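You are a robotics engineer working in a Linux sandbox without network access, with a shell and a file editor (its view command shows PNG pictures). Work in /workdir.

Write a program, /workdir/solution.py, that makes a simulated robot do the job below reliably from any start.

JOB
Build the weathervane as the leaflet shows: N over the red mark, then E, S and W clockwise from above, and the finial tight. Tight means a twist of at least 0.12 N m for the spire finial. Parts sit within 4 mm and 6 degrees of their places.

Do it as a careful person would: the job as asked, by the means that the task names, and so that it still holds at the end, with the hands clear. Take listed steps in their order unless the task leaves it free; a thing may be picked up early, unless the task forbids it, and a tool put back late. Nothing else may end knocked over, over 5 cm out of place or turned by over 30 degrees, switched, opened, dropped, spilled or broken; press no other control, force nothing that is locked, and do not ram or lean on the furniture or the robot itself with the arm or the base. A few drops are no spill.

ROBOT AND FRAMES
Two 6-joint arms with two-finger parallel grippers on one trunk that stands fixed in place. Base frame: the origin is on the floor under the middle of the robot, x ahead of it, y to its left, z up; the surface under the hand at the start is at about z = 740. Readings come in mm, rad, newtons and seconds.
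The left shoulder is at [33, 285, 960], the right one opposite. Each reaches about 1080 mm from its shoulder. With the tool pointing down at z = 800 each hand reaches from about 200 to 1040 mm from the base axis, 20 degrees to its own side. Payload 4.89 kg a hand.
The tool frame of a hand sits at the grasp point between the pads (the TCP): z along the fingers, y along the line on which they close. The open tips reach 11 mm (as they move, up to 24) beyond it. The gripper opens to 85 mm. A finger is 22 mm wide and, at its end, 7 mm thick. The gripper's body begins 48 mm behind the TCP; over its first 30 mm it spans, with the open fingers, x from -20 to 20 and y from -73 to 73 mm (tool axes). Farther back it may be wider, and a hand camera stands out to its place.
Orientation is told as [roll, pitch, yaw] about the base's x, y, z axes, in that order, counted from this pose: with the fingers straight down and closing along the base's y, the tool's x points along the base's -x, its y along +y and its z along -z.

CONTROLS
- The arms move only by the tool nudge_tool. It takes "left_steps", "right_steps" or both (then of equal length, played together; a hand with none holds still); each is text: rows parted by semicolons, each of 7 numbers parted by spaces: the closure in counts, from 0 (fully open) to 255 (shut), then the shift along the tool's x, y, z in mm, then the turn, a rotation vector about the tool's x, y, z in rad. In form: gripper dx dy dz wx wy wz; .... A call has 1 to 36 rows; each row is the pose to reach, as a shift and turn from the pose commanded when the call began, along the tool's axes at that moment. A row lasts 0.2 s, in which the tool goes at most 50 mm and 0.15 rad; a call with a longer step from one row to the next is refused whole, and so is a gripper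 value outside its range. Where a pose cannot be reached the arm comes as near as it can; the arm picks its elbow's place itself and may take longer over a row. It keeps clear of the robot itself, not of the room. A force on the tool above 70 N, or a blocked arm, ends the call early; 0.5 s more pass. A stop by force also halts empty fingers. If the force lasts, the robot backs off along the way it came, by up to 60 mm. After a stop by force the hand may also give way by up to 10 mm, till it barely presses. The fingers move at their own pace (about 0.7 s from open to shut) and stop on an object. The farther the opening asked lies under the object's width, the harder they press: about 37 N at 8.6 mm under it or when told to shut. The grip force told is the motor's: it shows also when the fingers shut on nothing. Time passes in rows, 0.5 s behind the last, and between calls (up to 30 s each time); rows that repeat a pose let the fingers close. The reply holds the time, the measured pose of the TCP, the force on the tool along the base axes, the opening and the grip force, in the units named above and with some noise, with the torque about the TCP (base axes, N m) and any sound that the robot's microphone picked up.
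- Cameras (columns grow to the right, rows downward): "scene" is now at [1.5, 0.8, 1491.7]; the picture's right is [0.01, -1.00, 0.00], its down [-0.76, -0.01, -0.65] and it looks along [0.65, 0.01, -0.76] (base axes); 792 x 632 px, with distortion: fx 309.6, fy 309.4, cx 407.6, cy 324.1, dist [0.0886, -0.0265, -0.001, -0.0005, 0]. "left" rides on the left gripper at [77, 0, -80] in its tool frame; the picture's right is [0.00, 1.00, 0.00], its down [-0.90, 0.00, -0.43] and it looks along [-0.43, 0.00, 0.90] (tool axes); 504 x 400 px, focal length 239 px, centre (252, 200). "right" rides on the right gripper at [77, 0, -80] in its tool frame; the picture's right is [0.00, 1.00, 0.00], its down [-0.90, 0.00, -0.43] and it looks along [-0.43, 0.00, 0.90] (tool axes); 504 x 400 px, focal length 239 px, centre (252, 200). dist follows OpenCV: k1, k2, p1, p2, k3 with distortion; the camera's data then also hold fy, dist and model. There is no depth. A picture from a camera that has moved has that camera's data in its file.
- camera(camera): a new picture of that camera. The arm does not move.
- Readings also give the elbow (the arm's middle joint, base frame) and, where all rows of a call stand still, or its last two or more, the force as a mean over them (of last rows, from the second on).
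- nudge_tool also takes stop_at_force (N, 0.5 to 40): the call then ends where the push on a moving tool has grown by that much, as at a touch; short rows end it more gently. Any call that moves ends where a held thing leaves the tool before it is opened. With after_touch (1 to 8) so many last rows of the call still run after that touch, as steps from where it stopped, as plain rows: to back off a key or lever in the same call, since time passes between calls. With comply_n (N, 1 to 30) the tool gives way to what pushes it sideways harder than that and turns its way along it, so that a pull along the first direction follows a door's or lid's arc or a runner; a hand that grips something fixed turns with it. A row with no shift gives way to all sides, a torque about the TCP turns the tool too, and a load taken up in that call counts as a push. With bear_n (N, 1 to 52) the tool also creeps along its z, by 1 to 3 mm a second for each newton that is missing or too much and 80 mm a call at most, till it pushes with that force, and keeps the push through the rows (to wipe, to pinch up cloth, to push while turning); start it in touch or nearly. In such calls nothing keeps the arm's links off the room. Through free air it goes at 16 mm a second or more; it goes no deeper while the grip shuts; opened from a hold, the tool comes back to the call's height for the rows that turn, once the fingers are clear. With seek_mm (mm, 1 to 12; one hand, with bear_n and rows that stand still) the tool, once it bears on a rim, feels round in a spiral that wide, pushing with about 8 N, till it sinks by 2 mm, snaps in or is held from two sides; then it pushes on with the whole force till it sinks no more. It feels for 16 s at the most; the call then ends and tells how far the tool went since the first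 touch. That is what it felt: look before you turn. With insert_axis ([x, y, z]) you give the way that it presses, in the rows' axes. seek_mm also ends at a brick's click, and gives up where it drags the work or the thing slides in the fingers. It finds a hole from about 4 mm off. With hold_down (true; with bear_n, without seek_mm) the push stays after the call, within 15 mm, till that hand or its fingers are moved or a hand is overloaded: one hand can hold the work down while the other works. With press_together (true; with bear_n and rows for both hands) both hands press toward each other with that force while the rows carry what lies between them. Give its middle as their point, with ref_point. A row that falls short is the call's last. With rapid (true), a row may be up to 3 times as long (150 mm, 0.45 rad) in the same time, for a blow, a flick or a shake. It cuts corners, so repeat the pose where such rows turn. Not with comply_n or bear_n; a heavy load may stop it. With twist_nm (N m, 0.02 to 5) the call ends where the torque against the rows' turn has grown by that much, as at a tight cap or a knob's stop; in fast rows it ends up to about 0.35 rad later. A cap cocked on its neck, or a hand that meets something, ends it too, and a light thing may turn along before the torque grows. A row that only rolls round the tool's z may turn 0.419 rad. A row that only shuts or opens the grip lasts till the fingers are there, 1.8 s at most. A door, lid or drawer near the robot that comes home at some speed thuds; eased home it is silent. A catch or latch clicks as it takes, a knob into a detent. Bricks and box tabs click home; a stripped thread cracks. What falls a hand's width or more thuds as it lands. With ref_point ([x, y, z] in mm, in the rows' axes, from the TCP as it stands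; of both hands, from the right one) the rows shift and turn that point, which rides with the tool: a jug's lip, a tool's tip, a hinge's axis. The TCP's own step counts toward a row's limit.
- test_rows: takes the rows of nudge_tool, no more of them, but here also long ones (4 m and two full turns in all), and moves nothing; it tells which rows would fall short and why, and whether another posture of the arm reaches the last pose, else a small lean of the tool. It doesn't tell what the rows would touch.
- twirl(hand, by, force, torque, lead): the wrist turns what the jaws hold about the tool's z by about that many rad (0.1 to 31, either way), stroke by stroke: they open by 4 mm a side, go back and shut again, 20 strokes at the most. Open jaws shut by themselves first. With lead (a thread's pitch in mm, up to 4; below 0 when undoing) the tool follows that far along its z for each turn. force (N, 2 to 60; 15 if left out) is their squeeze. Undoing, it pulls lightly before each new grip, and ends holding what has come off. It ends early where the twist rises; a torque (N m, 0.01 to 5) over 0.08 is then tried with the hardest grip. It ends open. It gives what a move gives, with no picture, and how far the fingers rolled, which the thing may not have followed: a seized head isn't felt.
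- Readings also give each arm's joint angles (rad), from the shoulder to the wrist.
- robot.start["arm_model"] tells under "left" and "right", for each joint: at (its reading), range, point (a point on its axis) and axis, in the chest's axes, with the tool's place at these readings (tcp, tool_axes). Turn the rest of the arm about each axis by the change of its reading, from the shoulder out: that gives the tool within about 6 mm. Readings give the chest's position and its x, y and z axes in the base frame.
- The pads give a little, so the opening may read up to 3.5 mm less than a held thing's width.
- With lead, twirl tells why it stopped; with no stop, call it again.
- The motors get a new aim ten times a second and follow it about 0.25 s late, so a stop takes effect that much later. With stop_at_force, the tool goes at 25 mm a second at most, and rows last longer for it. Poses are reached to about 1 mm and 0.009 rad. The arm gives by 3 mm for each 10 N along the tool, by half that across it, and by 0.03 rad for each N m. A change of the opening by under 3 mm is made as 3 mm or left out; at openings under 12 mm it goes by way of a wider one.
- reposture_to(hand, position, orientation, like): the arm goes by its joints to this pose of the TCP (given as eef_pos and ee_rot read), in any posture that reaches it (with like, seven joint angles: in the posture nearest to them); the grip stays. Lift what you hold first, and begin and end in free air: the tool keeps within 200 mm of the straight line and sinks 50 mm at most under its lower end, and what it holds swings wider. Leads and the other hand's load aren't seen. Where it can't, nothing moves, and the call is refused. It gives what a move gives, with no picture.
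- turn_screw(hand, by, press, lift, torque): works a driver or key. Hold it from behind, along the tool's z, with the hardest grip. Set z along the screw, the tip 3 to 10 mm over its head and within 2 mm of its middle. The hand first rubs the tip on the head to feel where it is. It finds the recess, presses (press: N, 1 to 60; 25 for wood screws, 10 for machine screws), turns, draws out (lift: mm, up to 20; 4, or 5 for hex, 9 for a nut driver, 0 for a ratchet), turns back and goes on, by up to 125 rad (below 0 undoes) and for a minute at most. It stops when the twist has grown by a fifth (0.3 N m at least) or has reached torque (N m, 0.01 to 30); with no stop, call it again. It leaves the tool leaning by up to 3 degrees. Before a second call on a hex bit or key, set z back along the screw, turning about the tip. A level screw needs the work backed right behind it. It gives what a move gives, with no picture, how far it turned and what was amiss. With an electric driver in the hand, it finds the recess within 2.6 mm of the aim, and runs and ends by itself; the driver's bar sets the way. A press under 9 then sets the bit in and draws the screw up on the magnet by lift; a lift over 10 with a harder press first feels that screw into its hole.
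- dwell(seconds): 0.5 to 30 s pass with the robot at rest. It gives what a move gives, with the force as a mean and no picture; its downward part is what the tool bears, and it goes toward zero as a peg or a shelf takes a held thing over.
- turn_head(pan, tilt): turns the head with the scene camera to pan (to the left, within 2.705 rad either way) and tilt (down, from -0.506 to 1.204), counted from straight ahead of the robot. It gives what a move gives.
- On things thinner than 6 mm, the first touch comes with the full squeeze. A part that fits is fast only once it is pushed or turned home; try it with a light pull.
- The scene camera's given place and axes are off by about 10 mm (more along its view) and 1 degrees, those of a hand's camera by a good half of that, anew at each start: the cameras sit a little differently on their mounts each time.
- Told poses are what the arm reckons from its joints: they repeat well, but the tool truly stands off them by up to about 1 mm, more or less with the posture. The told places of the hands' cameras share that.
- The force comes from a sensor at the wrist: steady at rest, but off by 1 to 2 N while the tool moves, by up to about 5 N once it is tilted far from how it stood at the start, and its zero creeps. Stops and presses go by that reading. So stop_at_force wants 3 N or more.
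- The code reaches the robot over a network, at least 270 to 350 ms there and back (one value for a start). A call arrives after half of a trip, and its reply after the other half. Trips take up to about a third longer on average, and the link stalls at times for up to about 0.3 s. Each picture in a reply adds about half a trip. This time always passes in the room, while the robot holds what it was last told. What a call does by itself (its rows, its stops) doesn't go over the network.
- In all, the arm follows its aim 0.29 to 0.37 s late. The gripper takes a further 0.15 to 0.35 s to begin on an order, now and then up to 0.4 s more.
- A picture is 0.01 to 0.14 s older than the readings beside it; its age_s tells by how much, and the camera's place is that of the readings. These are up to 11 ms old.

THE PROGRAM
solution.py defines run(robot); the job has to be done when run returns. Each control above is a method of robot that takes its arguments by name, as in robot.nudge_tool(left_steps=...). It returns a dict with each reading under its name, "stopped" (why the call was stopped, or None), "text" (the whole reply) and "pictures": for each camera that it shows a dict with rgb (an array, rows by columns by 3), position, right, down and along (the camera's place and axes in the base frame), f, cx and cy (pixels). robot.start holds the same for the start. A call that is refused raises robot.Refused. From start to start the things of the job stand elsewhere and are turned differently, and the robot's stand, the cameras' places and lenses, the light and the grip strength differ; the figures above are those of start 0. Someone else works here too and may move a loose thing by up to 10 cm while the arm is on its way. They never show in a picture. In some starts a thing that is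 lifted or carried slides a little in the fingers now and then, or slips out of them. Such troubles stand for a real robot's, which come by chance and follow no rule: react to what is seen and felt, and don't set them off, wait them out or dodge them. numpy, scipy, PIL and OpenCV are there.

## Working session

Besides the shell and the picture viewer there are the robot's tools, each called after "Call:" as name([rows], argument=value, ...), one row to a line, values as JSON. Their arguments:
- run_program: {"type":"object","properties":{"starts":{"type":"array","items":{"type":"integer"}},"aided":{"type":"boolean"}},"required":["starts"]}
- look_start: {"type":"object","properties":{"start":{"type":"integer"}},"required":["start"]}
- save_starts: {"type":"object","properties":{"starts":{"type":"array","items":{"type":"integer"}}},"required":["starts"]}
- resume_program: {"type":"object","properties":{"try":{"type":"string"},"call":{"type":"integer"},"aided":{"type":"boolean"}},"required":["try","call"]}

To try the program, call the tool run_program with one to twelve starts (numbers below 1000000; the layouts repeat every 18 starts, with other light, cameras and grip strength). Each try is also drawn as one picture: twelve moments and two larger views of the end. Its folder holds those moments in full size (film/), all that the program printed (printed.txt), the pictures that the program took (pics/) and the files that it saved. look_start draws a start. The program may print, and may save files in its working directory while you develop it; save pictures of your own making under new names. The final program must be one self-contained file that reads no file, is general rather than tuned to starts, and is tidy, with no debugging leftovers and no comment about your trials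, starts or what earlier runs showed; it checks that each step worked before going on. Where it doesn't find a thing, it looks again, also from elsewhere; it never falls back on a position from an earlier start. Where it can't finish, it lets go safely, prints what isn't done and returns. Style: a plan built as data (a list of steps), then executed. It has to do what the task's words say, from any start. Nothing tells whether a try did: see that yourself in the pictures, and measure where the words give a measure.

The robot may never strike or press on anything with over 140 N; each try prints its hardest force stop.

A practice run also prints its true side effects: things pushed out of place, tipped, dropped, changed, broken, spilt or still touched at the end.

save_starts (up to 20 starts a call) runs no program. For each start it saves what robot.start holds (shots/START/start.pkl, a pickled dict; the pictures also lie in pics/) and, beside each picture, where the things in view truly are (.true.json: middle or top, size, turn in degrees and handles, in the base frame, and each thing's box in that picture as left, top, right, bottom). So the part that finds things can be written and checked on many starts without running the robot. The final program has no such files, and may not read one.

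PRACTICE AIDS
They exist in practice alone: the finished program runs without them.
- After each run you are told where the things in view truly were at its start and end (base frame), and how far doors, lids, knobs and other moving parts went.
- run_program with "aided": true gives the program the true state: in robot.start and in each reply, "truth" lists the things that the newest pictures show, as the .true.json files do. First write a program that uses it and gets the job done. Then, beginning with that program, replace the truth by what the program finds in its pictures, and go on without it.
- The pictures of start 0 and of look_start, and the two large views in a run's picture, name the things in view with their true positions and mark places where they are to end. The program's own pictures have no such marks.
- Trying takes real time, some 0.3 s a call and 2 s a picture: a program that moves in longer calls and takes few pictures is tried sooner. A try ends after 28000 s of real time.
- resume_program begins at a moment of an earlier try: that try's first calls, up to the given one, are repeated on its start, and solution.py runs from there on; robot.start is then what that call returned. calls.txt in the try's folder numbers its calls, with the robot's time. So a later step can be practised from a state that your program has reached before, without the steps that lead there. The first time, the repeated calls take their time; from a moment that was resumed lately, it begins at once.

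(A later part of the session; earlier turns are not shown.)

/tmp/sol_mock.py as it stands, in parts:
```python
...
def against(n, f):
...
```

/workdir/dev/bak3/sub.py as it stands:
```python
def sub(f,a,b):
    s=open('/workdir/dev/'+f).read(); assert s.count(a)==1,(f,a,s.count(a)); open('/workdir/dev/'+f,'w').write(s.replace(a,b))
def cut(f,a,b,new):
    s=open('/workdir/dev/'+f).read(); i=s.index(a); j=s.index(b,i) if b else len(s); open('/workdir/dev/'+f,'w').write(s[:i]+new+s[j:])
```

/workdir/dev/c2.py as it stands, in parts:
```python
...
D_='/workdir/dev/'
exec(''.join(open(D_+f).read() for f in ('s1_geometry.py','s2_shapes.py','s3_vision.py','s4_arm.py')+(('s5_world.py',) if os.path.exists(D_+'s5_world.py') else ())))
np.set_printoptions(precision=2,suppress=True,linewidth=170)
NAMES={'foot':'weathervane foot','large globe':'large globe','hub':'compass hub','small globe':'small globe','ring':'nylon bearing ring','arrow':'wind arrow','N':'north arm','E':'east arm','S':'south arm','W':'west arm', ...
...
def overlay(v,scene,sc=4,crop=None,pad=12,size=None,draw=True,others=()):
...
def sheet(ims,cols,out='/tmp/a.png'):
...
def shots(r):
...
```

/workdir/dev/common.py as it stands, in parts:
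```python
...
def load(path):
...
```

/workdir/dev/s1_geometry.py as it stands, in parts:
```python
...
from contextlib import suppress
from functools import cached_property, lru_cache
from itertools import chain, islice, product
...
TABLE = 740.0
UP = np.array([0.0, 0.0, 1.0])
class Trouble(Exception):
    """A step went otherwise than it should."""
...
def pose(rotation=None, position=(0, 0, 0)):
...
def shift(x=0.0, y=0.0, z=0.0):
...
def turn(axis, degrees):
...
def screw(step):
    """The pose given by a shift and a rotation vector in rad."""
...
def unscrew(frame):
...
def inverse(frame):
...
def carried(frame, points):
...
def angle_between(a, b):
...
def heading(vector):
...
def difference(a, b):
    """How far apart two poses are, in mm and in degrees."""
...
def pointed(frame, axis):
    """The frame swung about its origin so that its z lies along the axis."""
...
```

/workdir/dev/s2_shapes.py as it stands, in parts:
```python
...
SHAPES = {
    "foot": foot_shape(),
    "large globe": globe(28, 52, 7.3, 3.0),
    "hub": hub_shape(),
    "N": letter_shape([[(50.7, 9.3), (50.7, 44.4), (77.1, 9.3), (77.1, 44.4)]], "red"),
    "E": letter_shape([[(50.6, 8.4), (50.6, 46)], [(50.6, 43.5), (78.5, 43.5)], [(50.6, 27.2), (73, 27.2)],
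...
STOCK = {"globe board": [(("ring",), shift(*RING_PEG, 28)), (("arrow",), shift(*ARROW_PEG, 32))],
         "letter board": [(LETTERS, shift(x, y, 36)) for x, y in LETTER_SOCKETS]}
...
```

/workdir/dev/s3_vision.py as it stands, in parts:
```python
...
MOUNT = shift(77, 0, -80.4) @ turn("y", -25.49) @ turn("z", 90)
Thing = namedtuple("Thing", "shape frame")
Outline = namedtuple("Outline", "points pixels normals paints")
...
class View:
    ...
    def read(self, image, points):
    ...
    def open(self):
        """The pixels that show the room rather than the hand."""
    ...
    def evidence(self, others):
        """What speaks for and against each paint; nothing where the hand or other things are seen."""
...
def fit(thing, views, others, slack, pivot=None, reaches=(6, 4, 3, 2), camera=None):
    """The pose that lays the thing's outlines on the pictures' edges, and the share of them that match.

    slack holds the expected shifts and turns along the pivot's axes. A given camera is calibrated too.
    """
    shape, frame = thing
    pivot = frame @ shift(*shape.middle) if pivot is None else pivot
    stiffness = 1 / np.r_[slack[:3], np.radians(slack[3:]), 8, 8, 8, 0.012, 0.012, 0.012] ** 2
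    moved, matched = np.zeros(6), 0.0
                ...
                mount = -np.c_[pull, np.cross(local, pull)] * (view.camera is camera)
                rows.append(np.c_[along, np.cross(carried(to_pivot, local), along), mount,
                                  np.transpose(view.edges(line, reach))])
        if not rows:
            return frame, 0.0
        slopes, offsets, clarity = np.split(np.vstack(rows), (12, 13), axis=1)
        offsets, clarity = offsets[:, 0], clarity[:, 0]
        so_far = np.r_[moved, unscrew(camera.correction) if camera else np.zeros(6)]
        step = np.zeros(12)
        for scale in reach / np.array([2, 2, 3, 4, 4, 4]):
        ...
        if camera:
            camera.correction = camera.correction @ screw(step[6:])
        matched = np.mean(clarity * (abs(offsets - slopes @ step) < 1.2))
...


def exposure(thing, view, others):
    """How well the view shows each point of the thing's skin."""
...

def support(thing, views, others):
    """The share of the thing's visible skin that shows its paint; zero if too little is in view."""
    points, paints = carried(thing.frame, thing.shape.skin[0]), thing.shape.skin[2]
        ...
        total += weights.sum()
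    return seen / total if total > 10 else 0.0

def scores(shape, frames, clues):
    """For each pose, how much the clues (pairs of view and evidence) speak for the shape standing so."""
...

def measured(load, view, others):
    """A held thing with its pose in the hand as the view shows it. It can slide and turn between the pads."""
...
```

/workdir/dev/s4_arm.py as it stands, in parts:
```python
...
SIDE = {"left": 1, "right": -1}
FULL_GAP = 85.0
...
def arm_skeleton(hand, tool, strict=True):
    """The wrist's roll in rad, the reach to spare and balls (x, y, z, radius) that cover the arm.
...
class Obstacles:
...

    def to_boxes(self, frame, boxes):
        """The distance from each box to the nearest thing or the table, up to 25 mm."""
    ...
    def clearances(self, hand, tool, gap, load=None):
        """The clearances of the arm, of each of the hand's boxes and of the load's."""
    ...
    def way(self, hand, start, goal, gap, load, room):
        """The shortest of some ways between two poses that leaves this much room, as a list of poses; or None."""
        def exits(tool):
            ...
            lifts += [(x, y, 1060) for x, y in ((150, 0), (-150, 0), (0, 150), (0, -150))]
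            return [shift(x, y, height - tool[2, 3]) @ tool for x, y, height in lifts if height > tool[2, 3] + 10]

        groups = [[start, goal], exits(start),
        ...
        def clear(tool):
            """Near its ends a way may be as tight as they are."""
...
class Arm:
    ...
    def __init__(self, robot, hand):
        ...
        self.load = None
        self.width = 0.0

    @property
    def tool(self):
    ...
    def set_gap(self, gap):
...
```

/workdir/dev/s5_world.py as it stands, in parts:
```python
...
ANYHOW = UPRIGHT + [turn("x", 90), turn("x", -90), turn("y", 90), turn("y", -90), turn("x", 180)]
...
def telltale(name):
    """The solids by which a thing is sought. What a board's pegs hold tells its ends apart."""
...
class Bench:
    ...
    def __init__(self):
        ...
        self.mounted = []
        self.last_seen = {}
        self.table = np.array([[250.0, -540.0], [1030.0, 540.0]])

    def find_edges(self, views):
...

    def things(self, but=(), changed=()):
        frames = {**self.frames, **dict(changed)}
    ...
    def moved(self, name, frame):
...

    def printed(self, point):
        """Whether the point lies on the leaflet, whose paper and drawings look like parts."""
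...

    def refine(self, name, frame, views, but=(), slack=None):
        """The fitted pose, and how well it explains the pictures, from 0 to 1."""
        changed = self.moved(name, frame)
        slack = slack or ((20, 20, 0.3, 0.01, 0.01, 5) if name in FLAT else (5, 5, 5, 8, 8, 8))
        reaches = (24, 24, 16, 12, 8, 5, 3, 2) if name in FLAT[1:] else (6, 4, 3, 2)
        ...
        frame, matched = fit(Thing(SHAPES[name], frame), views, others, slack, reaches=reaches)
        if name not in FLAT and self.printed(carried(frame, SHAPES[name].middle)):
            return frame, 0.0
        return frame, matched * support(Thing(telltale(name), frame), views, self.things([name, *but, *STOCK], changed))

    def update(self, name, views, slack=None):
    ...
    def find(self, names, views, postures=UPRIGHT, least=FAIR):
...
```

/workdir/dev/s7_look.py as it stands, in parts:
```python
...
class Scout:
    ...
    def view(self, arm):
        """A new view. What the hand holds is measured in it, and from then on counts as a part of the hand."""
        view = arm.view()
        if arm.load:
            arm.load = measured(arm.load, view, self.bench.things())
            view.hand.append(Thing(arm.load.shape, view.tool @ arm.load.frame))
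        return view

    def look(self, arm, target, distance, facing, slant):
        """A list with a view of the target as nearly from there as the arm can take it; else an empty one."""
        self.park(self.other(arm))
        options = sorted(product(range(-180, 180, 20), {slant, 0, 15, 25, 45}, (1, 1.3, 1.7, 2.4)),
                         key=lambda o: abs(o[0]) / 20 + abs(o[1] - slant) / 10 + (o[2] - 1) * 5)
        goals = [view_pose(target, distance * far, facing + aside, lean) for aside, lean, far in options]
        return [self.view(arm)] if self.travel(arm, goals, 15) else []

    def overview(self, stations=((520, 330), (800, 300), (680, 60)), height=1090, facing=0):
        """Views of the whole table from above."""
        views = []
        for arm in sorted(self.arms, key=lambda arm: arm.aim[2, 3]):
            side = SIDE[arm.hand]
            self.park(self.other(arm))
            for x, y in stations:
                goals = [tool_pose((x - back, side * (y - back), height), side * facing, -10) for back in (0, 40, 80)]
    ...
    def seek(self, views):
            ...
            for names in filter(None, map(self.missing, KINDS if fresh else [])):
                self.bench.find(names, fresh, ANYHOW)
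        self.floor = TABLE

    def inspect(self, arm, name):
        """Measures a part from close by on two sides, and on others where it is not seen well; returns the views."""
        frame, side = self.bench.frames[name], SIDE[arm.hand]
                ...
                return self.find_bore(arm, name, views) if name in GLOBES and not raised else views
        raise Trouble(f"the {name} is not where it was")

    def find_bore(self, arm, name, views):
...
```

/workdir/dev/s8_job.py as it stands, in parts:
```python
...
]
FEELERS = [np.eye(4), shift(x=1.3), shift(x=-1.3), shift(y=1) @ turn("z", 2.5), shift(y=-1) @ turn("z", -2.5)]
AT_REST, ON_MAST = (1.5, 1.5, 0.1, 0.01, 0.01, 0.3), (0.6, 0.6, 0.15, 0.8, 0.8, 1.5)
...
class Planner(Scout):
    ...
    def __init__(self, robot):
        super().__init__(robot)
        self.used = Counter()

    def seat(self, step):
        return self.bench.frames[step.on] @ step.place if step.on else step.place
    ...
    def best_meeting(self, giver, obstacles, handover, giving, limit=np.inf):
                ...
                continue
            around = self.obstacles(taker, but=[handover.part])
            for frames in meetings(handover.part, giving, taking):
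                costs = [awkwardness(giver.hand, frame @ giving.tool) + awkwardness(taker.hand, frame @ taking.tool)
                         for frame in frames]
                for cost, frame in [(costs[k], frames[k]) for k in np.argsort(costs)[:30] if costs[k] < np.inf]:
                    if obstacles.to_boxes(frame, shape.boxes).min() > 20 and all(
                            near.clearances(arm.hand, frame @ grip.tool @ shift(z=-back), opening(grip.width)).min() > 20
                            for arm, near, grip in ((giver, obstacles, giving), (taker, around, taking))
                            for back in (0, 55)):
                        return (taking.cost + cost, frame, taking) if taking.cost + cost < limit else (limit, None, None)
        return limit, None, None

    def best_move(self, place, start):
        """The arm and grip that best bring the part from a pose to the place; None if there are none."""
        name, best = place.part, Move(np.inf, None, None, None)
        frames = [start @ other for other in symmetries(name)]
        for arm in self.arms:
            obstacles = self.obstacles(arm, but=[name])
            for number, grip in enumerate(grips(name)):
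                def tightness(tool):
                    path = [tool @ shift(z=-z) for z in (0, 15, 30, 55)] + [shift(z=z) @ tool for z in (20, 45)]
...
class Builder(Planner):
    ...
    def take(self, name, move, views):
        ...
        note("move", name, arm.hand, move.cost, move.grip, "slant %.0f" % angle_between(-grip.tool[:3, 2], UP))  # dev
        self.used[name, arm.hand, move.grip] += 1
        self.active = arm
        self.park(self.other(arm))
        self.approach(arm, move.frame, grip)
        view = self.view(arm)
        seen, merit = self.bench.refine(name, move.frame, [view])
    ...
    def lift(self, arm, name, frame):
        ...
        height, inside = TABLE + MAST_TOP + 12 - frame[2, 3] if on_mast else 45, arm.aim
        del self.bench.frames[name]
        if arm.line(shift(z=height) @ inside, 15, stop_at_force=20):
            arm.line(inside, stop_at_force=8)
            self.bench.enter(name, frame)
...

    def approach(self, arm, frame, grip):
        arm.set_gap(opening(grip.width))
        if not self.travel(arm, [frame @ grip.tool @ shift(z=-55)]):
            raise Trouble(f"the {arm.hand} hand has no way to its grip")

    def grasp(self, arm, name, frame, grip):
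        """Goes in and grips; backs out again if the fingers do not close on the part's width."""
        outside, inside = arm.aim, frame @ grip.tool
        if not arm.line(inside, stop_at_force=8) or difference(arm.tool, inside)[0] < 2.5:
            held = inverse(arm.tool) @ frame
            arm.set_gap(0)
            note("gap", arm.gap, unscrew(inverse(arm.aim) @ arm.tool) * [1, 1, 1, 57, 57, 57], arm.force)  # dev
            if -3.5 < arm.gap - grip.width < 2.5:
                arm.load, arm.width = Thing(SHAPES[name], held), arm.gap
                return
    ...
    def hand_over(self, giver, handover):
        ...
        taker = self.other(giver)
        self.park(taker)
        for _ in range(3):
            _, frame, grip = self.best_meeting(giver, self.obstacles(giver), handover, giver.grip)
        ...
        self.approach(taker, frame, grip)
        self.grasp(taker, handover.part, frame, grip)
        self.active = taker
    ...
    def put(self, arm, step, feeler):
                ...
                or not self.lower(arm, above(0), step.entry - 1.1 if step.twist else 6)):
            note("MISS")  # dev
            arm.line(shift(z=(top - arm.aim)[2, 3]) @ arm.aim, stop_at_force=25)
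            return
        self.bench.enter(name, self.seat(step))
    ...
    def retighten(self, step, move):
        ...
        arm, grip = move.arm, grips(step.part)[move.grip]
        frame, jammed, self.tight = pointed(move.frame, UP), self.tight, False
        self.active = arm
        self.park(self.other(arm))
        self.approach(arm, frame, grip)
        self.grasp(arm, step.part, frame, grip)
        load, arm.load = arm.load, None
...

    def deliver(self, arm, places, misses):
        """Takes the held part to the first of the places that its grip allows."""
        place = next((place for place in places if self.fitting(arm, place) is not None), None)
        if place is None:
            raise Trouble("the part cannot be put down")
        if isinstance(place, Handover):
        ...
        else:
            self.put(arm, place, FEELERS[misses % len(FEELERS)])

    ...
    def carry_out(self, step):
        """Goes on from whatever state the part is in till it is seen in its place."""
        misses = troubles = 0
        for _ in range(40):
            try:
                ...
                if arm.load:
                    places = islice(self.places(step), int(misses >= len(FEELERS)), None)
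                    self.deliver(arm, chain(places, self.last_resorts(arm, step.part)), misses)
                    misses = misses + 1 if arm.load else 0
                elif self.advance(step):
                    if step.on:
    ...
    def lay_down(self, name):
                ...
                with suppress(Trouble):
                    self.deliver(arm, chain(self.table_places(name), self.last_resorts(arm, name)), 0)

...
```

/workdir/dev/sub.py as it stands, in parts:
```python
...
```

```bash
cd /workdir/dev && python - <<'E'
exec(open('sub.py').read())
# A
cut('s3_vision.py','def measured(load',None,'''def measured(load, views, others):
    """A held thing with its pose in the hand as the views show it, the first being that hand's own.

    It can slide and turn between the pads. One view cannot tell how far off it is, so with only one a slide is
    taken to have gone downwards.
    """
    (shape, held), tool = load, views[0].tool
    shown, whole = (exposure(Thing(shape, tool @ held), views[0], hiding).sum() for hiding in (others, []))
    if shown < 0.6 * whole:
        note("load hidden")  # dev
        return load
    pads = tool @ shift(z=10) @ turn("y", np.degrees(np.arctan2(-tool[2, 0], -tool[2, 2])))
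    sideways = 0.7 if len(views) == 1 else 5

    def refined(start):
        pivot = pose(pads[:3, :3], carried(start, shape.middle))
        frame, matched = fit(Thing(shape, start), views, others, (sideways, 0.3, 3, 0.3, 3, 0.3), pivot)
        slide = unscrew(inverse(pads) @ frame @ inverse(tool @ held) @ pads)
        unlikely = abs(slide[0]) / sideways / 40 + abs(slide[2]) / 400 + abs(slide[4]) / 9
        return matched * support(Thing(shape, frame), views, others) - unlikely, frame

    merit, frame = refined(tool @ held)
    note("load", len(views), merit, unscrew(inverse(pads) @ frame @ inverse(tool @ held) @ pads) * [1, 1, 1, 57, 57, 57])  # dev
    slides = np.array([shift(x, 0, z) @ turn("y", angle)
                       for angle in range(-60, 61, 5) for x in range(-12, 13, 3) for z in range(-9, 19, 2)])
    starts = pads @ slides @ inverse(pads) @ tool @ held
    order = np.argsort(-scores(shape, starts, [(view, view.evidence(others)) for view in views]))
    for start in starts[np.r_[order[slides[order, 0, 3] == 0][:4:2], order[:9:3]]]:
        better, other = refined(start)
        if better > max(merit + 0.02, 0.35):
            merit, frame = better, other
            note("  slid", merit, unscrew(inverse(pads) @ frame @ inverse(tool @ held) @ pads) * [1, 1, 1, 57, 57, 57])  # dev
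    return Thing(shape, inverse(tool) @ frame)
''')
sub('s3_vision.py','''def support(thing, views, others):
    """The share of the thing's visible skin that shows its paint; zero if too little is in view."""''','''def support(thing, views, others, least=0.05):
    """The share of the thing's visible skin that shows its paint; less if under the least share is in view."""''')
sub('s3_vision.py','''seen / total if total > 10 else 0.0''','''seen / max(total, least * len(points))''')
sub('s7_look.py','''        view = arm.view()
        if arm.load:
            arm.load = measured(arm.load, view, self.bench.things())
            view.hand.append(Thing(arm.load.shape, view.tool @ arm.load.frame))
        return view
''','''        view = arm.view()
        if arm.load:
            arm.load = measured(arm.load, [view], self.bench.things())
            note("  held", against([n for n in SHAPES if SHAPES[n] is arm.load.shape][0], view.tool @ arm.load.frame))  # dev
            view.hand.append(Thing(arm.load.shape, view.tool @ arm.load.frame))
        return view

    def show(self, arm):
        """Holds the part up and measures it with both hands' cameras at once."""
        other, side = self.other(arm), SIDE[arm.hand]
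        goals = [shift(x, 60 * side, 1000) @ turn("z", yaw - heading(arm.aim[:3, 1])) @ pose(arm.aim[:3, :3])
                 for x in (620, 540) for yaw in (40, 140, 220, 320)]
        if self.travel(arm, sorted(goals, key=lambda goal: awkwardness(arm.hand, goal)), 15):
            views = [arm.view()]
            views += self.glance(other, carried(arm.tool @ arm.load.frame, arm.load.shape.middle), 190, 90 * side, 45)
            for view in views[1:]:
                view.hand += views[0].hand
            arm.load = measured(arm.load, views, self.bench.things())
            note("  shown", against([n for n in SHAPES if SHAPES[n] is arm.load.shape][0], arm.tool @ arm.load.frame))  # dev
        self.park(other)
''')
sub('s7_look.py','''    def look(self, arm, target, distance, facing, slant):
        """A list with a view of the target as nearly from there as the arm can take it; else an empty one."""
        self.park(self.other(arm))
''','''    def look(self, arm, *vantage):
        """A glance, with the other arm out of the way."""
        self.park(self.other(arm))
        return self.glance(arm, *vantage)

    def glance(self, arm, target, distance, facing, slant):
        """A list with a view of the target as nearly from there as the arm can take it; else an empty one."""
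''')
# C
sub('s5_world.py','''        self.last_seen = {}
''','''        self.last_seen = {}
        self.mirages = []
''')
sub('s5_world.py','''        changed = self.moved(name, frame)
        slack = slack or''','''        changed, least = self.moved(name, frame), 0.05 if slack else 0.2
        slack = slack or''')
sub('s5_world.py','''        return frame, matched * support(Thing(telltale(name), frame), views, self.things([name, *but, *STOCK], changed))
''','''        hiding = self.things([name, *but, *STOCK], changed)
        return frame, matched * support(Thing(telltale(name), frame), views, hiding, least)
''')
sub('s5_world.py','''    def things(self''','''    def disbelieve(self, name):
        """Forgets a part that a close look did not show, and distrusts what looks like it there."""
        self.mirages.append((name, carried(self.frames.pop(name), SHAPES[name].middle)))

    def credible(self, name, frame):
        """Whether a part may be at this pose: not on the leaflet, whose drawings look like parts, nor at a mirage."""
        middle = carried(frame, SHAPES[name].middle)
        beside = (SHAPES["leaflet"].solids[0].planes @ inverse(self.frames["leaflet"]) @ np.r_[middle, 1]).max()
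        return beside > 9 and all(other != name or np.linalg.norm(middle - place) > 12 for other, place in self.mirages)

    def things(self''')
cut('s5_world.py','    def printed(self','    def refine(self','')
sub('s5_world.py','''self.printed(carried(frame, SHAPES[name].middle)):''','''not self.credible(name, frame):''')
sub('s7_look.py','''        raise Trouble(f"the {name} is not where it was")
''','''        self.bench.disbelieve(name)
        raise Trouble(f"the {name} is not where it was")
''')
sub('s7_look.py','''                self.bench.find(names, fresh, ANYHOW)
        self.floor = TABLE
''','''                self.bench.find(names, fresh, ANYHOW)
        self.floor = TABLE
        if self.missing(SHAPES):
            self.bench.mirages.clear()
''')
sub('s8_job.py','''        del self.bench.frames[name]
        if arm.line''','''        del self.bench.frames[name]
        self.bench.mirages.clear()
        if arm.line''')
# D
sub('s4_arm.py','''            return [shift(x, y, height - tool[2, 3]) @ tool for x, y, height in lifts if height > tool[2, 3] + 10]
''','''            return [tool @ shift(z=-85)] + [shift(x, y, height - tool[2, 3]) @ tool
                                            for x, y, height in lifts if height > tool[2, 3] + 10]
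''')
sub('s4_arm.py','''    def to_boxes(self''','''    def beside(self, hand, tool):
        """The same obstacles, with the other arm at this pose."""
        result = copy(self)
        result.other_arm = arm_skeleton(hand, tool, False).balls
        return result

    def to_boxes(self''')
sub('s1_geometry.py','''from functools''','''from copy import copy
from functools''')
cut('s8_job.py','''            around = self.obstacles(taker''','    def best_move(self','''            around = self.obstacles(taker, but=[handover.part])
            sides = [(giver, obstacles, giving), (taker, around, taking)]

            def roomy(frame):
                return (all(max(difference(frame, other)) > 25 for other in self.failed_meetings)
                        and obstacles.to_boxes(frame, shape.boxes).min() > 20
                        and all(near.beside(other.hand, frame @ other_grip.tool).clearances(
                            arm.hand, frame @ grip.tool @ shift(z=-back), opening(grip.width)).min() > 20
                            for (arm, near, grip), (other, _, other_grip) in (sides, sides[::-1])
                            for back in (55, 0, 140)))

            for frames in meetings(handover.part, giving, taking):
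                costs = [awkwardness(giver.hand, frame @ giving.tool) + awkwardness(taker.hand, frame @ taking.tool)
                         for frame in frames]
                for cost, frame in [(costs[k], frames[k]) for k in np.argsort(costs)[:40] if costs[k] < np.inf]:
                    if roomy(frame):
                        return (taking.cost + cost, frame, taking) if taking.cost + cost < limit else (limit, None, None)
        return limit, None, None

''')
sub('s8_job.py','''        self.used = Counter()
''','''        self.used = Counter()
        self.failed_meetings = []
''')
cut('s8_job.py','''        self.park(taker)
        for _ in range(3):''','''        self.grasp(taker''','''        taker.set_gap(FULL_GAP / 2)
        self.park(taker)
        for _ in range(5):
            _, planned, grip = self.best_meeting(giver, self.obstacles(giver), handover, giver.grip)
            if planned is None:
                return
            if self.travel(giver, [planned @ giver.grip.tool]):
                self.view(giver)
                frame = giver.tool @ giver.load.frame
                note("HANDOVER", frame[:3, 3], against(handover.part, frame))  # dev
                if max(difference(planned, frame)) > 5:
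                    continue
                if self.approach(taker, frame, grip):
                    break
            self.failed_meetings.append(planned)
        else:
            raise Trouble(f"the hands cannot meet to pass the {handover.part} on")
''')
sub('s8_job.py','''        taker.set_gap(FULL_GAP / 2)
''','')
cut('s8_job.py','    def approach(self','    def grasp(self','''    def approach(self, arm, frame, grip):
        """Opens the fingers and brings them just outside the grip; tells whether there was a way."""
        arm.set_gap(opening(grip.width))
        return self.travel(arm, [frame @ grip.tool @ shift(z=-55)])

    def reach_for(self, name, move):
        """Brings the move's hand just outside its grip, with the other one out of the way."""
        self.used[name, move.arm.hand, move.grip] += 1
        self.active = move.arm
        self.park(self.other(move.arm))
        if not self.approach(move.arm, move.frame, grips(name)[move.grip]):
            raise Trouble(f"the {move.arm.hand} hand has no way to the {name}")

''')
sub('s8_job.py','''        self.used[name, arm.hand, move.grip] += 1
        self.active = arm
        self.park(self.other(arm))
        self.approach(arm, move.frame, grip)
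''','''        self.reach_for(name, move)
''')
sub('s8_job.py','''        frame, jammed, self.tight = pointed(move.frame, UP), self.tight, False
        self.active = arm
        self.park(self.other(arm))
        self.approach(arm, frame, grip)
''','''        frame, jammed, self.tight = move.frame, self.tight, False
        self.reach_for(step.part, move)
''')
sub('s8_job.py','''FEELERS = [np.eye(4), shift(x=1.3), shift(x=-1.3), shift(y=1) @ turn("z", 2.5), shift(y=-1) @ turn("z", -2.5)]''','''FEELERS = [np.eye(4), np.eye(4), shift(x=1.5), shift(x=-1.5), shift(y=1.2) @ turn("z", 2), shift(y=-1.2) @ turn("z", -2)]''')
sub('s8_job.py','''        """Takes the held part to the first of the places that its grip allows."""
''','''        """Takes the held part to the first of the places that its grip allows."""
        if misses in (1, 4):
            self.show(arm)
''')
sub('s8_job.py','''        misses = troubles = 0
''','''        troubles = 0
''')
sub('s8_job.py','''                    places = islice(self.places(step), int(misses >= len(FEELERS)), None)
                    self.deliver(arm, chain(places, self.last_resorts(arm, step.part)), misses)
                    misses = misses + 1 if arm.load else 0
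''','''                    places = islice(self.places(step), int(arm.misses >= len(FEELERS)), None)
                    self.deliver(arm, chain(places, self.last_resorts(arm, step.part)))
''')
sub('s8_job.py','''self.last_resorts(arm, name)), 0)''','''self.last_resorts(arm, name)))''')
sub('s8_job.py','''    def deliver(self, arm, places, misses):''','''    def deliver(self, arm, places):''')
sub('s8_job.py','''        if misses in (1, 4):''','''        if arm.misses in (1, 4):''')
sub('s8_job.py','''FEELERS[misses % len''','''FEELERS[arm.misses % len''')
sub('s8_job.py','''            note("MISS")  # dev
''','''            note("MISS")  # dev
            arm.misses += 1
''')
sub('s8_job.py','''arm.load, arm.width = Thing(SHAPES[name], held), arm.gap''','''arm.load, arm.width, arm.misses = Thing(SHAPES[name], held), arm.gap, 0''')
sub('s4_arm.py','''        self.width = 0.0
''','''        self.width = 0.0
        self.misses = 0
''')
E
python build.py; cat > t1.py <<'E'
exec(open('c2.py').read())
note=lambda *a: print('   ',*a)
for run,shots_,name in (('020_start7',(69,55,56,147,148,178,185,186),None),('020_start24',(84,85,114,115,107,108),None)):
  S=shots(run)
  for i in shots_:
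    v=S[i]; ld=v.p['load']
    if ld is None: continue
    name=[n for n in SHAPES if n not in v.frames][0]
    t=v.p['truth'][NAMES[name]]; P=SHAPES[name].points; c=(P.min(0)+P.max(0))/2
    oth=[Thing(SHAPES[n],f) for n,f in v.frames.items()]
    print(run,i,name); new=measured(Thing(SHAPES[name],ld),[v],oth)
    for l in (ld,S[i+1].p['load'],new.frame):
        if l is not None: f=v.tool@l; print('      err',carried(f,c)-t['centre'],'tilt %.1f/%d'%(angle_between(f[:3,2],UP),t['tilt']))
E
python t1.py
```

```text
1962 lines
020_start7 69 S
    load 1 0.5991749619466932 [ 0.52  0.46  3.43  0.16 -0.11 -0.36]
      err [-0.22  1.6   8.39] tilt 1.6/3
      err [1.34 3.32 7.5 ] tilt 1.3/3
      err [0.59 1.74 5.02] tilt 1.5/3
020_start7 55 N
    load 1 0.5655639960008128 [ 0.37  1.01 -0.56  0.14  0.36  0.71]
      err [ 0.83 -0.86 -0.1 ] tilt 1.4/2
      err [-0.59 -0.65  0.71] tilt 0.9/2
      err [-0.54 -0.58  0.63] tilt 1.0/2
020_start7 56 N
    load 1 0.6954101321160473 [0.08 0.26 0.02 0.51 0.13 0.06]
      err [-0.15  0.05  0.91] tilt 0.2/1
      err [-0.19  0.32  0.95] tilt 0.6/1
020_start7 148 arrow
    load 1 0.3668512766188159 [ 0.08  0.02 -0.59 -0.02 -0.08 -0.18]
      err [ 0.44 -0.38 -1.11] tilt 2.4/2
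      err [ 0.37 -0.28 -0.51] tilt 2.4/2
      err [ 0.41 -0.3  -0.52] tilt 2.5/2
020_start7 178 arrow
    load 1 0.3720170089123938 [ 0.33 -0.07 -2.01 -0.06 -2.97 -0.18]
      err [ 0.65 -0.4   0.5 ] tilt 0.1/1
      err [ 0.61 -0.48  1.02] tilt 2.4/1
      err [ 0.36 -0.48  2.26] tilt 3.0/1
020_start7 185 finial
    load 1 0.9397603912710136 [ 0.12  0.17 -0.93  0.06  0.45 -0.  ]
      slid 0.9788637106538233 [ 0.    0.12 -0.78  0.01 -0.72 -0.  ]
      err [-0.32  0.59  0.2 ] tilt 0.1/0
      err [-0.4   0.75  1.05] tilt 0.6/0
      err [-0.45  0.66  0.98] tilt 0.7/0
020_start7 186 finial
    load 1 0.9367747992538655 [ 0.1   0.01 -0.13 -0.    0.   -0.  ]
      slid 0.9590641478527082 [ 0.03  0.01 -0.12 -0.01 -0.92 -0.  ]
      err [ 0.28 -0.11  0.15] tilt 0.2/1
      err [ 0.14 -0.12  0.26] tilt 1.0/1
020_start24 84 S
    load 1 0.7512111868229645 [ 0.58  0.31  0.65 -0.02 -4.02 -0.28]
      err [-0.28  0.07 -0.15] tilt 57.1/59
      err [ 0.39 -0.28  0.16] tilt 57.1/59
      err [ 0.63  0.17 -0.79] tilt 57.1/59
020_start24 85 S
    load 1 0.8027086221056532 [ 0.02 -0.03  0.59  0.09 -0.87 -0.18]
      err [ 0.11 -0.24  0.08] tilt 45.0/47
      err [ 24.73 -15.63   4.  ] tilt 45.1/47
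      err [ 0.31  0.11 -0.32] tilt 45.1/47
020_start24 114 arrow
    load 1 0.7392777838136235 [ 0.63 -0.08 -0.65 -0.09  0.89 -0.14]
      err [-0.71 -0.42 -0.09] tilt 1.9/2
      err [-0.73 -1.52  0.81] tilt 4.0/2
      err [-0.68 -1.03  0.49] tilt 2.8/2
020_start24 115 arrow
    load 1 0.7330884964027892 [ 0.25  0.04 -0.44  0.02 -0.26 -0.02]
      err [-0.95 -1.66  0.59] tilt 0.1/2
      err [-1.07 -1.89  1.05] tilt 0.3/2
020_start24 107 ring
    load 1 0.5781137997640128 [-0.43 -0.1  -0.25  0.    1.48 -0.  ]
      err [ 0.01 -0.82  0.61] tilt 2.0/0
      err [ 0.42 -0.89  0.65] tilt 1.8/0
      err [ 0.13 -0.91  0.87] tilt 1.9/0
020_start24 108 ring
    load 1 0.3581628227369343 [-0.12 -0.07 -0.06 -0.    0.57 -0.  ]
      err [ 0.28 -0.98  0.15] tilt 0.3/2
      err [ 0.26 -1.04  0.21] tilt 0.8/2
```

```bash
cd /workdir/dev && cat > t1.py <<'E'
exec(open('c2.py').read())
note=lambda *a: print('   ',*a)
S=shots('020_start7'); v=S[69]; ld=v.p['load']; oth=[Thing(SHAPES[n],f) for n,f in v.frames.items()]; sh=SHAPES['S']
cl=[(v,v.evidence(oth))]
for z in range(0,14,2):
    st=v.tool@shift(z=z)@ld
    f,m=fit(Thing(sh,st),[v],oth,(0.7,0.3,3,0.3,3,0.3),pose(v.tool[:3,:3],carried(st,sh.middle)))
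    print(z,scores(sh,np.array([st]),cl),m,support(Thing(sh,f),[v],oth),(inverse(v.tool)@f)[:3,3]-ld[:3,3],angle_between(f[:3,2],UP))
ims=[]
for run,i in (('020_start7',178),('020_start7',147),('020_start24',114)):
    v=shots(run)[i]; ims.append(overlay(v,[(SHAPES['arrow'],v.tool@v.p['load'])],crop=(170,0,340,400),sc=2.5))
sheet(ims,3)
E
python t1.py
```

```text
0 [19.62] 0.7172781420418539 0.8464933853336734 [0.46 0.36 3.54] 1.402318544416936
2 [21.79] 0.7059041993925348 0.8698670946018042 [0.33 0.4  4.11] 1.3080096541734076
4 [22.23] 0.691971569553594 0.8770648619951756 [0.07 0.41 4.98] 1.389632131082191
6 [21.59] 0.7164146562685838 0.8099719509373575 [-0.12  0.43  6.17] 1.1052842880615446
8 [20.83] 0.7110729225972606 0.8034244992017662 [-0.3   0.42  7.18] 0.07825728075819635
10 [21.12] 0.7166387314836566 0.8023592879223838 [-0.43  0.42  7.53] 0.5910344394423248
12 [21.11] 0.701943008218958 0.8018543121971098 [-0.53  0.43  7.81] 0.784757182154842Traceback (most recent call last):
  File "/workdir/dev/t1.py", line 11, in <module>
    v=shots(run)[i]; ims.append(overlay(v,[(SHAPES['arrow'],v.tool@v.p['load'])],crop=(170,0,340,400),sc=2.5))
                                                            ~~~~~~^~~~~~~~~~~~
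ValueError: matmul: Input operand 1 does not have enough dimensions (has 0, gufunc core with signature (n?,k),(k,m?)->(n?,m?) requires 1)
```

View /tmp/a.png

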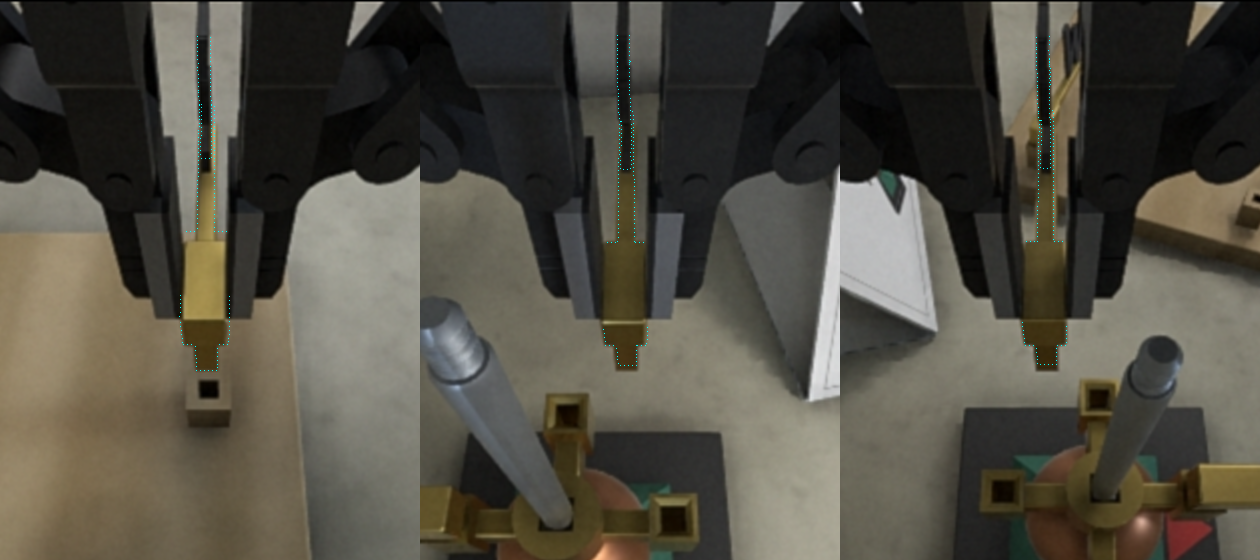

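```bash
cd /workdir/dev && cat > t1.py <<'E'
exec(open('c2.py').read())
ims=[]
for run,i in (('020_start7',178),('020_start7',148),('020_start24',114)):
    v=shots(run)[i]; ims.append(overlay(v,[(SHAPES['arrow'],v.tool@v.p['load'])],crop=(190,0,315,400),sc=2.4))
S=shots('020_start24')
v=S[111]; ims.append(cv2.rotate(overlay(v,[(SHAPES['arrow'],S[113].frames['arrow'])],crop=(60,100,460,260),sc=2.4),cv2.ROTATE_90_CLOCKWISE))
sheet(ims,4)
E
python t1.py
```

```text
(no output)
```

View /tmp/a.png

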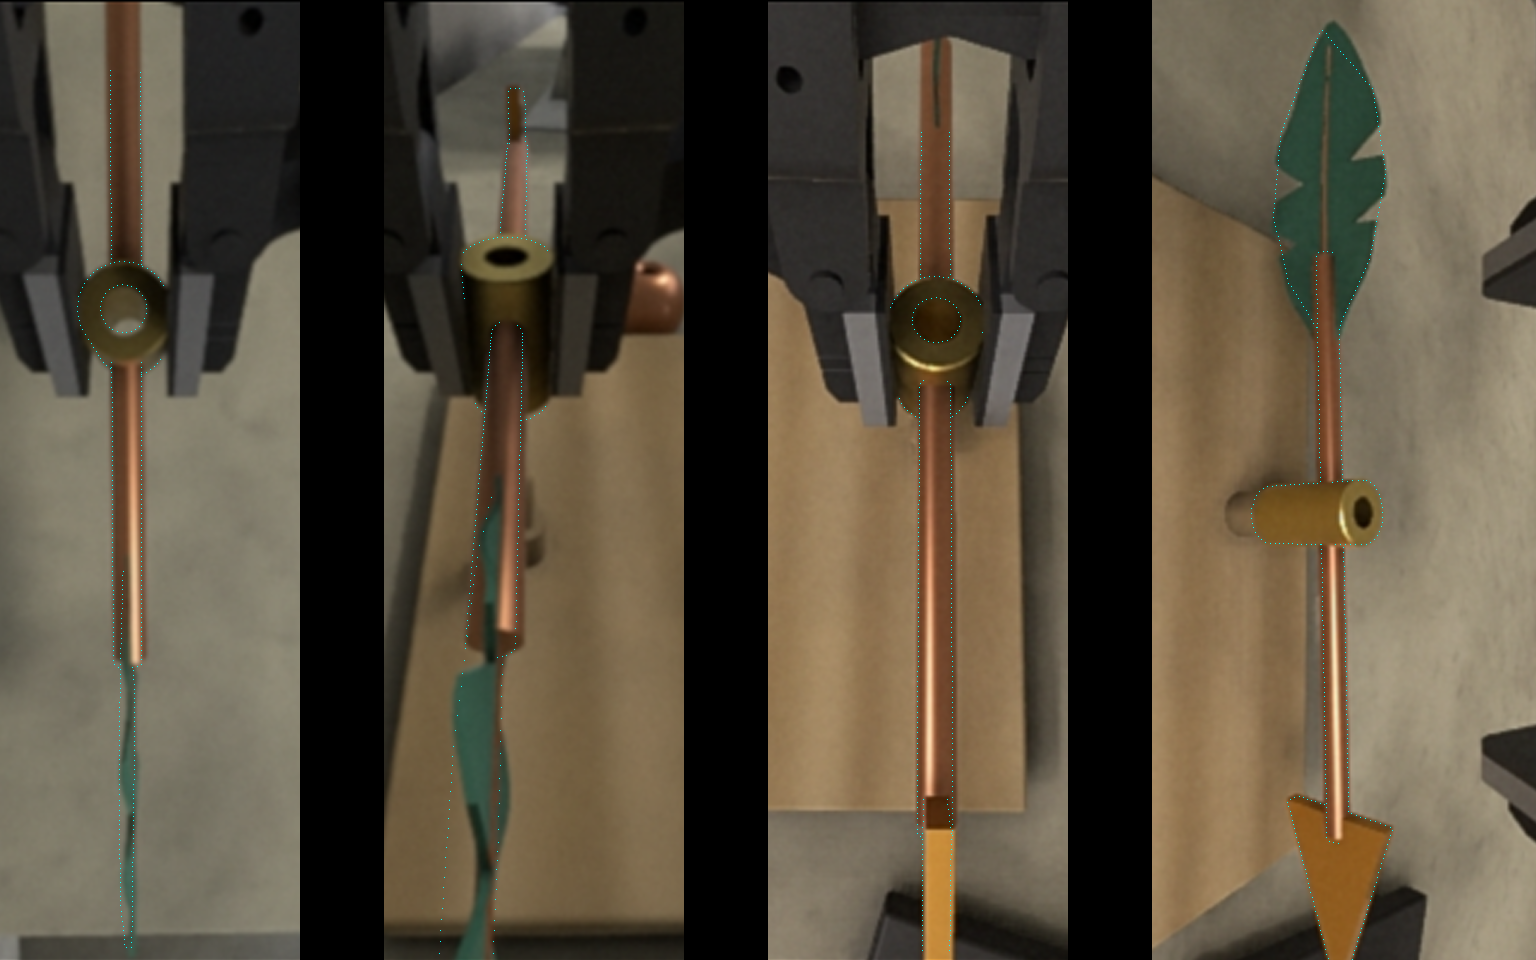

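```bash
cd /workdir/dev && cp s3_vision.py /tmp/s3_old.py && python - <<'E'
exec(open('sub.py').read())
sub('s3_vision.py','''    slack holds the expected shifts and turns along the pivot's axes. A given camera is calibrated too.
''','''    slack holds the expected shifts and turns along the pivot's axes. A given camera is calibrated too.
    Blur may shift all edges outwards or inwards, which is fitted along with the pose.
''')
sub('s3_vision.py','''8, 8, 8, 0.012, 0.012, 0.012] ** 2''','''8, 8, 8, 0.012, 0.012, 0.012, BIAS] ** 2''')
sub('s3_vision.py','''along), mount,
''','''along), mount, np.ones(len(local)),
''')
sub('s3_vision.py','''(12, 13), axis=1)''','''(13, 14), axis=1)''')
sub('s3_vision.py','''if camera else np.zeros(6)]
        step = np.zeros(12)''','''if camera else np.zeros(6), 0]
        step = np.zeros(13)''')
sub('s3_vision.py','''screw(step[6:])''','''screw(step[6:12])''')
sub('s3_vision.py','''Thing = namedtuple''','''BIAS = 0.5
Thing = namedtuple''')
sub('s3_vision.py','''(sideways, 0.3, 3, 0.3, 3, 0.3), pivot)''','''(sideways, 0.3, 3, 0.3, 3, 0.3), pivot,
                             (10, 6, 4, 3, 2))''')
sub('s3_vision.py','''        if better > max(merit + 0.02, 0.35):''','''        if better > max(merit + 0.03, 0.35) and max(difference(other, frame)) > 2:''')
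E
cat > t2.py <<'E'
exec(open('c2.py').read())
note=lambda *a: None
for run in ('018_start1','020_start7','020_start24'):
  S=shots(run); prev=None
  for i in range(len(S)-1):
    v=S[i]; ld=v.p['load']; first=ld is not None and prev is None; prev=ld
    if not first: continue
    name=[n for n in SHAPES if n not in v.frames][0]; sh=SHAPES[name]
    oth=[Thing(SHAPES[n],f) for n,f in v.frames.items()]; out='%s %3d %-12s'%(run[-2:],i,name)
    for BIAS in (0.001,0.5):
        new=measured(Thing(sh,ld),[v],oth).frame; d=carried(new,sh.middle)-carried(ld,sh.middle)
        out+='  | %5.1f %5.1f %5.1f  rot %5.1f'%(*d,np.degrees(unscrew(new@inverse(ld))[4]))
    print(out)
E
python t2.py
```

```text
t1  21 large globe   |  -0.5  -0.1  -0.9  rot  -2.3  |  -0.7  -0.1  -0.8  rot  -2.4
t1  28 hub           |   0.8   0.2  -0.4  rot   0.6  |   0.7   0.2  -0.3  rot   0.7
t1  35 N             |  -0.2   0.3   0.3  rot  -0.6  |  -0.2   0.3   0.3  rot  -0.6
t1  44 E             |  -0.0   0.1  -0.2  rot  -0.4  |  -0.1   0.0  -0.2  rot  -0.6
t1  51 S             |   0.0   0.2  -0.2  rot   0.7  |   0.0   0.2  -0.2  rot   0.6
t1  58 W             |  -0.2   0.1  -0.3  rot  -0.4  |  -0.1   0.2  -0.3  rot  -0.4
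t1  65 small globe   |   0.0   0.3  -0.0  rot   0.8  |   0.1   0.3   0.0  rot   0.2
t1  72 ring          |  -0.4  -0.1   0.2  rot  -0.1  |  -0.2  -0.1   0.1  rot  -0.5
t7  31 large globe   |   0.0   0.4  -0.2  rot   0.5  |   0.0   0.4  -0.1  rot   0.5
t7  41 large globe   |   0.5   0.4  -0.5  rot   1.1  |   0.2   0.4  -0.3  rot   0.9
t7  48 hub           |   0.2   0.3  -0.1  rot  -0.2  |   0.1   0.3  -0.1  rot  -0.1
t7  55 N             |   0.4   1.0  -0.8  rot   0.4  |   0.3   1.1  -0.6  rot   0.4
t7  62 E             |  -0.2   0.2  -1.1  rot  -0.7  |  -0.2   0.2  -1.1  rot  -0.6
t7  69 S             |   0.3   0.5   4.0  rot   0.1  |   0.3   0.5   3.7  rot   0.0
t7  84 S             |  -0.0   0.0  -0.3  rot   0.0  |  -0.0  -0.0  -0.3  rot   0.1
t7  89 S             |   0.0  -0.3  -0.4  rot  -0.9  |  -0.1  -0.3  -0.3  rot  -1.0
t7  97 S             |   0.0  -0.0   0.6  rot  -0.6  |   0.0   0.0   0.5  rot  -0.9
t7 104 S             |  -0.2  -0.0   0.7  rot  -0.1  |  -2.6   0.2   5.8  rot  -4.7
t7 111 S             |  -0.1  -0.1   0.5  rot  -0.3  |  -2.7   0.2   6.2  rot  -3.9
t7 118 S             |   0.0  -0.1   0.4  rot  -0.5  |   0.2  -0.1   0.3  rot  -1.2
t7 129 S             |  -0.5  -0.1  -0.5  rot  -0.3  |  -0.5  -0.1  -0.4  rot  -0.3
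t7 138 W             |  -0.2   0.1  -0.6  rot  -0.1  |  -0.2   0.1  -0.7  rot  -0.0
t7 148 arrow         |  -0.2  -0.3  -0.5  rot   0.0  |  -0.0  -0.2  -0.3  rot   0.6
t7 155 small globe   |  -0.1   0.1   0.1  rot   0.6  |   0.0   0.1   0.1  rot   0.5
t7 162 ring          |  -0.2   0.0  -0.4  rot   0.5  |  -0.2   0.0  -0.3  rot   0.4
t7 178 arrow         |   1.1  -0.1  -1.7  rot  -3.1  |  -0.1   0.0  -0.2  rot  -3.0
t7 185 finial        |   0.2   0.2  -0.9  rot   0.5  |   0.0   0.2  -0.8  rot   0.3
24  26 large globe   |   0.1  -0.2  -0.3  rot   0.0  |   0.1  -0.2  -0.3  rot   0.0
24  33 hub           |  -0.1  -0.1  -0.8  rot  -0.4  |  -0.5  -0.1  -0.6  rot  -0.7
24  40 N             |   0.1   0.4  -0.6  rot  -1.9  |   0.1   0.4  -0.6  rot  -1.8
24  47 E             |  -0.3  -0.4  -0.4  rot  -0.0  |  -0.3  -0.4  -0.4  rot   0.0
24  54 S             |  -0.1  -0.2   0.3  rot  -0.2  |  -0.1  -0.2   0.4  rot  -0.2
24  84 S             |  -2.0   0.2   2.2  rot  -4.0  |  -2.0   0.1   2.2  rot  -4.0
24  93 W             |  -0.0   0.1  -0.3  rot  -0.1  |  -0.1   0.1  -0.0  rot  -0.1
24 100 small globe   |  -0.3  -0.1   0.1  rot   1.3  |  -0.2  -0.1  -0.1  rot   1.0
24 107 ring          |  -0.2  -0.1  -0.2  rot   1.5  |  -0.2  -0.1  -0.2  rot   1.1
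24 114 arrow         |   0.8  -0.1  -0.4  rot   0.9  |  -0.1  -0.2   0.7  rot  -0.2
24 121 finial        |   0.1  -0.4  -1.1  rot   0.2  |   0.0  -0.4  -1.0  rot  -0.0
```

```bash
cd /workdir; ls; ls dev; wc -l dev/s*.py; cat build.py 2>/dev/null || cat dev/build.py
```

```text
dev
pics
runs
shots
solution.py
start0
bak1
bak2
bak3
build.py
c2.py
cal.pkl
common.py
e1.py
e2.py
e3.py
e4.py
h_lie.py
ld.py
m2.sh
mock.py
old_vision.py
pf2.py
res.py
s0_dev.py
s1_geometry.py
s2_shapes.py
s3_vision.py
s4_arm.py
s5_world.py
s6_grips.py
s7_look.py
s8_job.py
show.py
sub.py
t1.py
t2.py
why.py
x_torque.py
xlib.py
    25 dev/s0_dev.py
   100 dev/s1_geometry.py
   234 dev/s2_shapes.py
   349 dev/s3_vision.py
   278 dev/s4_arm.py
   198 dev/s5_world.py
    90 dev/s6_grips.py
   205 dev/s7_look.py
   475 dev/s8_job.py
    19 dev/show.py
     4 dev/sub.py
  1977 total
import sys,glob,re
final='final' in sys.argv
fs=sorted(glob.glob('/workdir/dev/s[1-9]_*.py'))
parts=[open(f).read().strip('\n') for f in fs]
if not final: parts.insert(1,open('/workdir/dev/s0_dev.py').read())
s='\n\n\n'.join(parts)+'\n'
if final: s=''.join(l for l in s.splitlines(True) if not l.rstrip().endswith('# dev'))
for a in sys.argv[1:]:
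    if a.endswith('.py'): s+='\n\n'+open(a).read()
open('/workdir/solution.py','w').write(s); compile(s,'solution.py','exec'); print(len(s.splitlines()),'lines')
```

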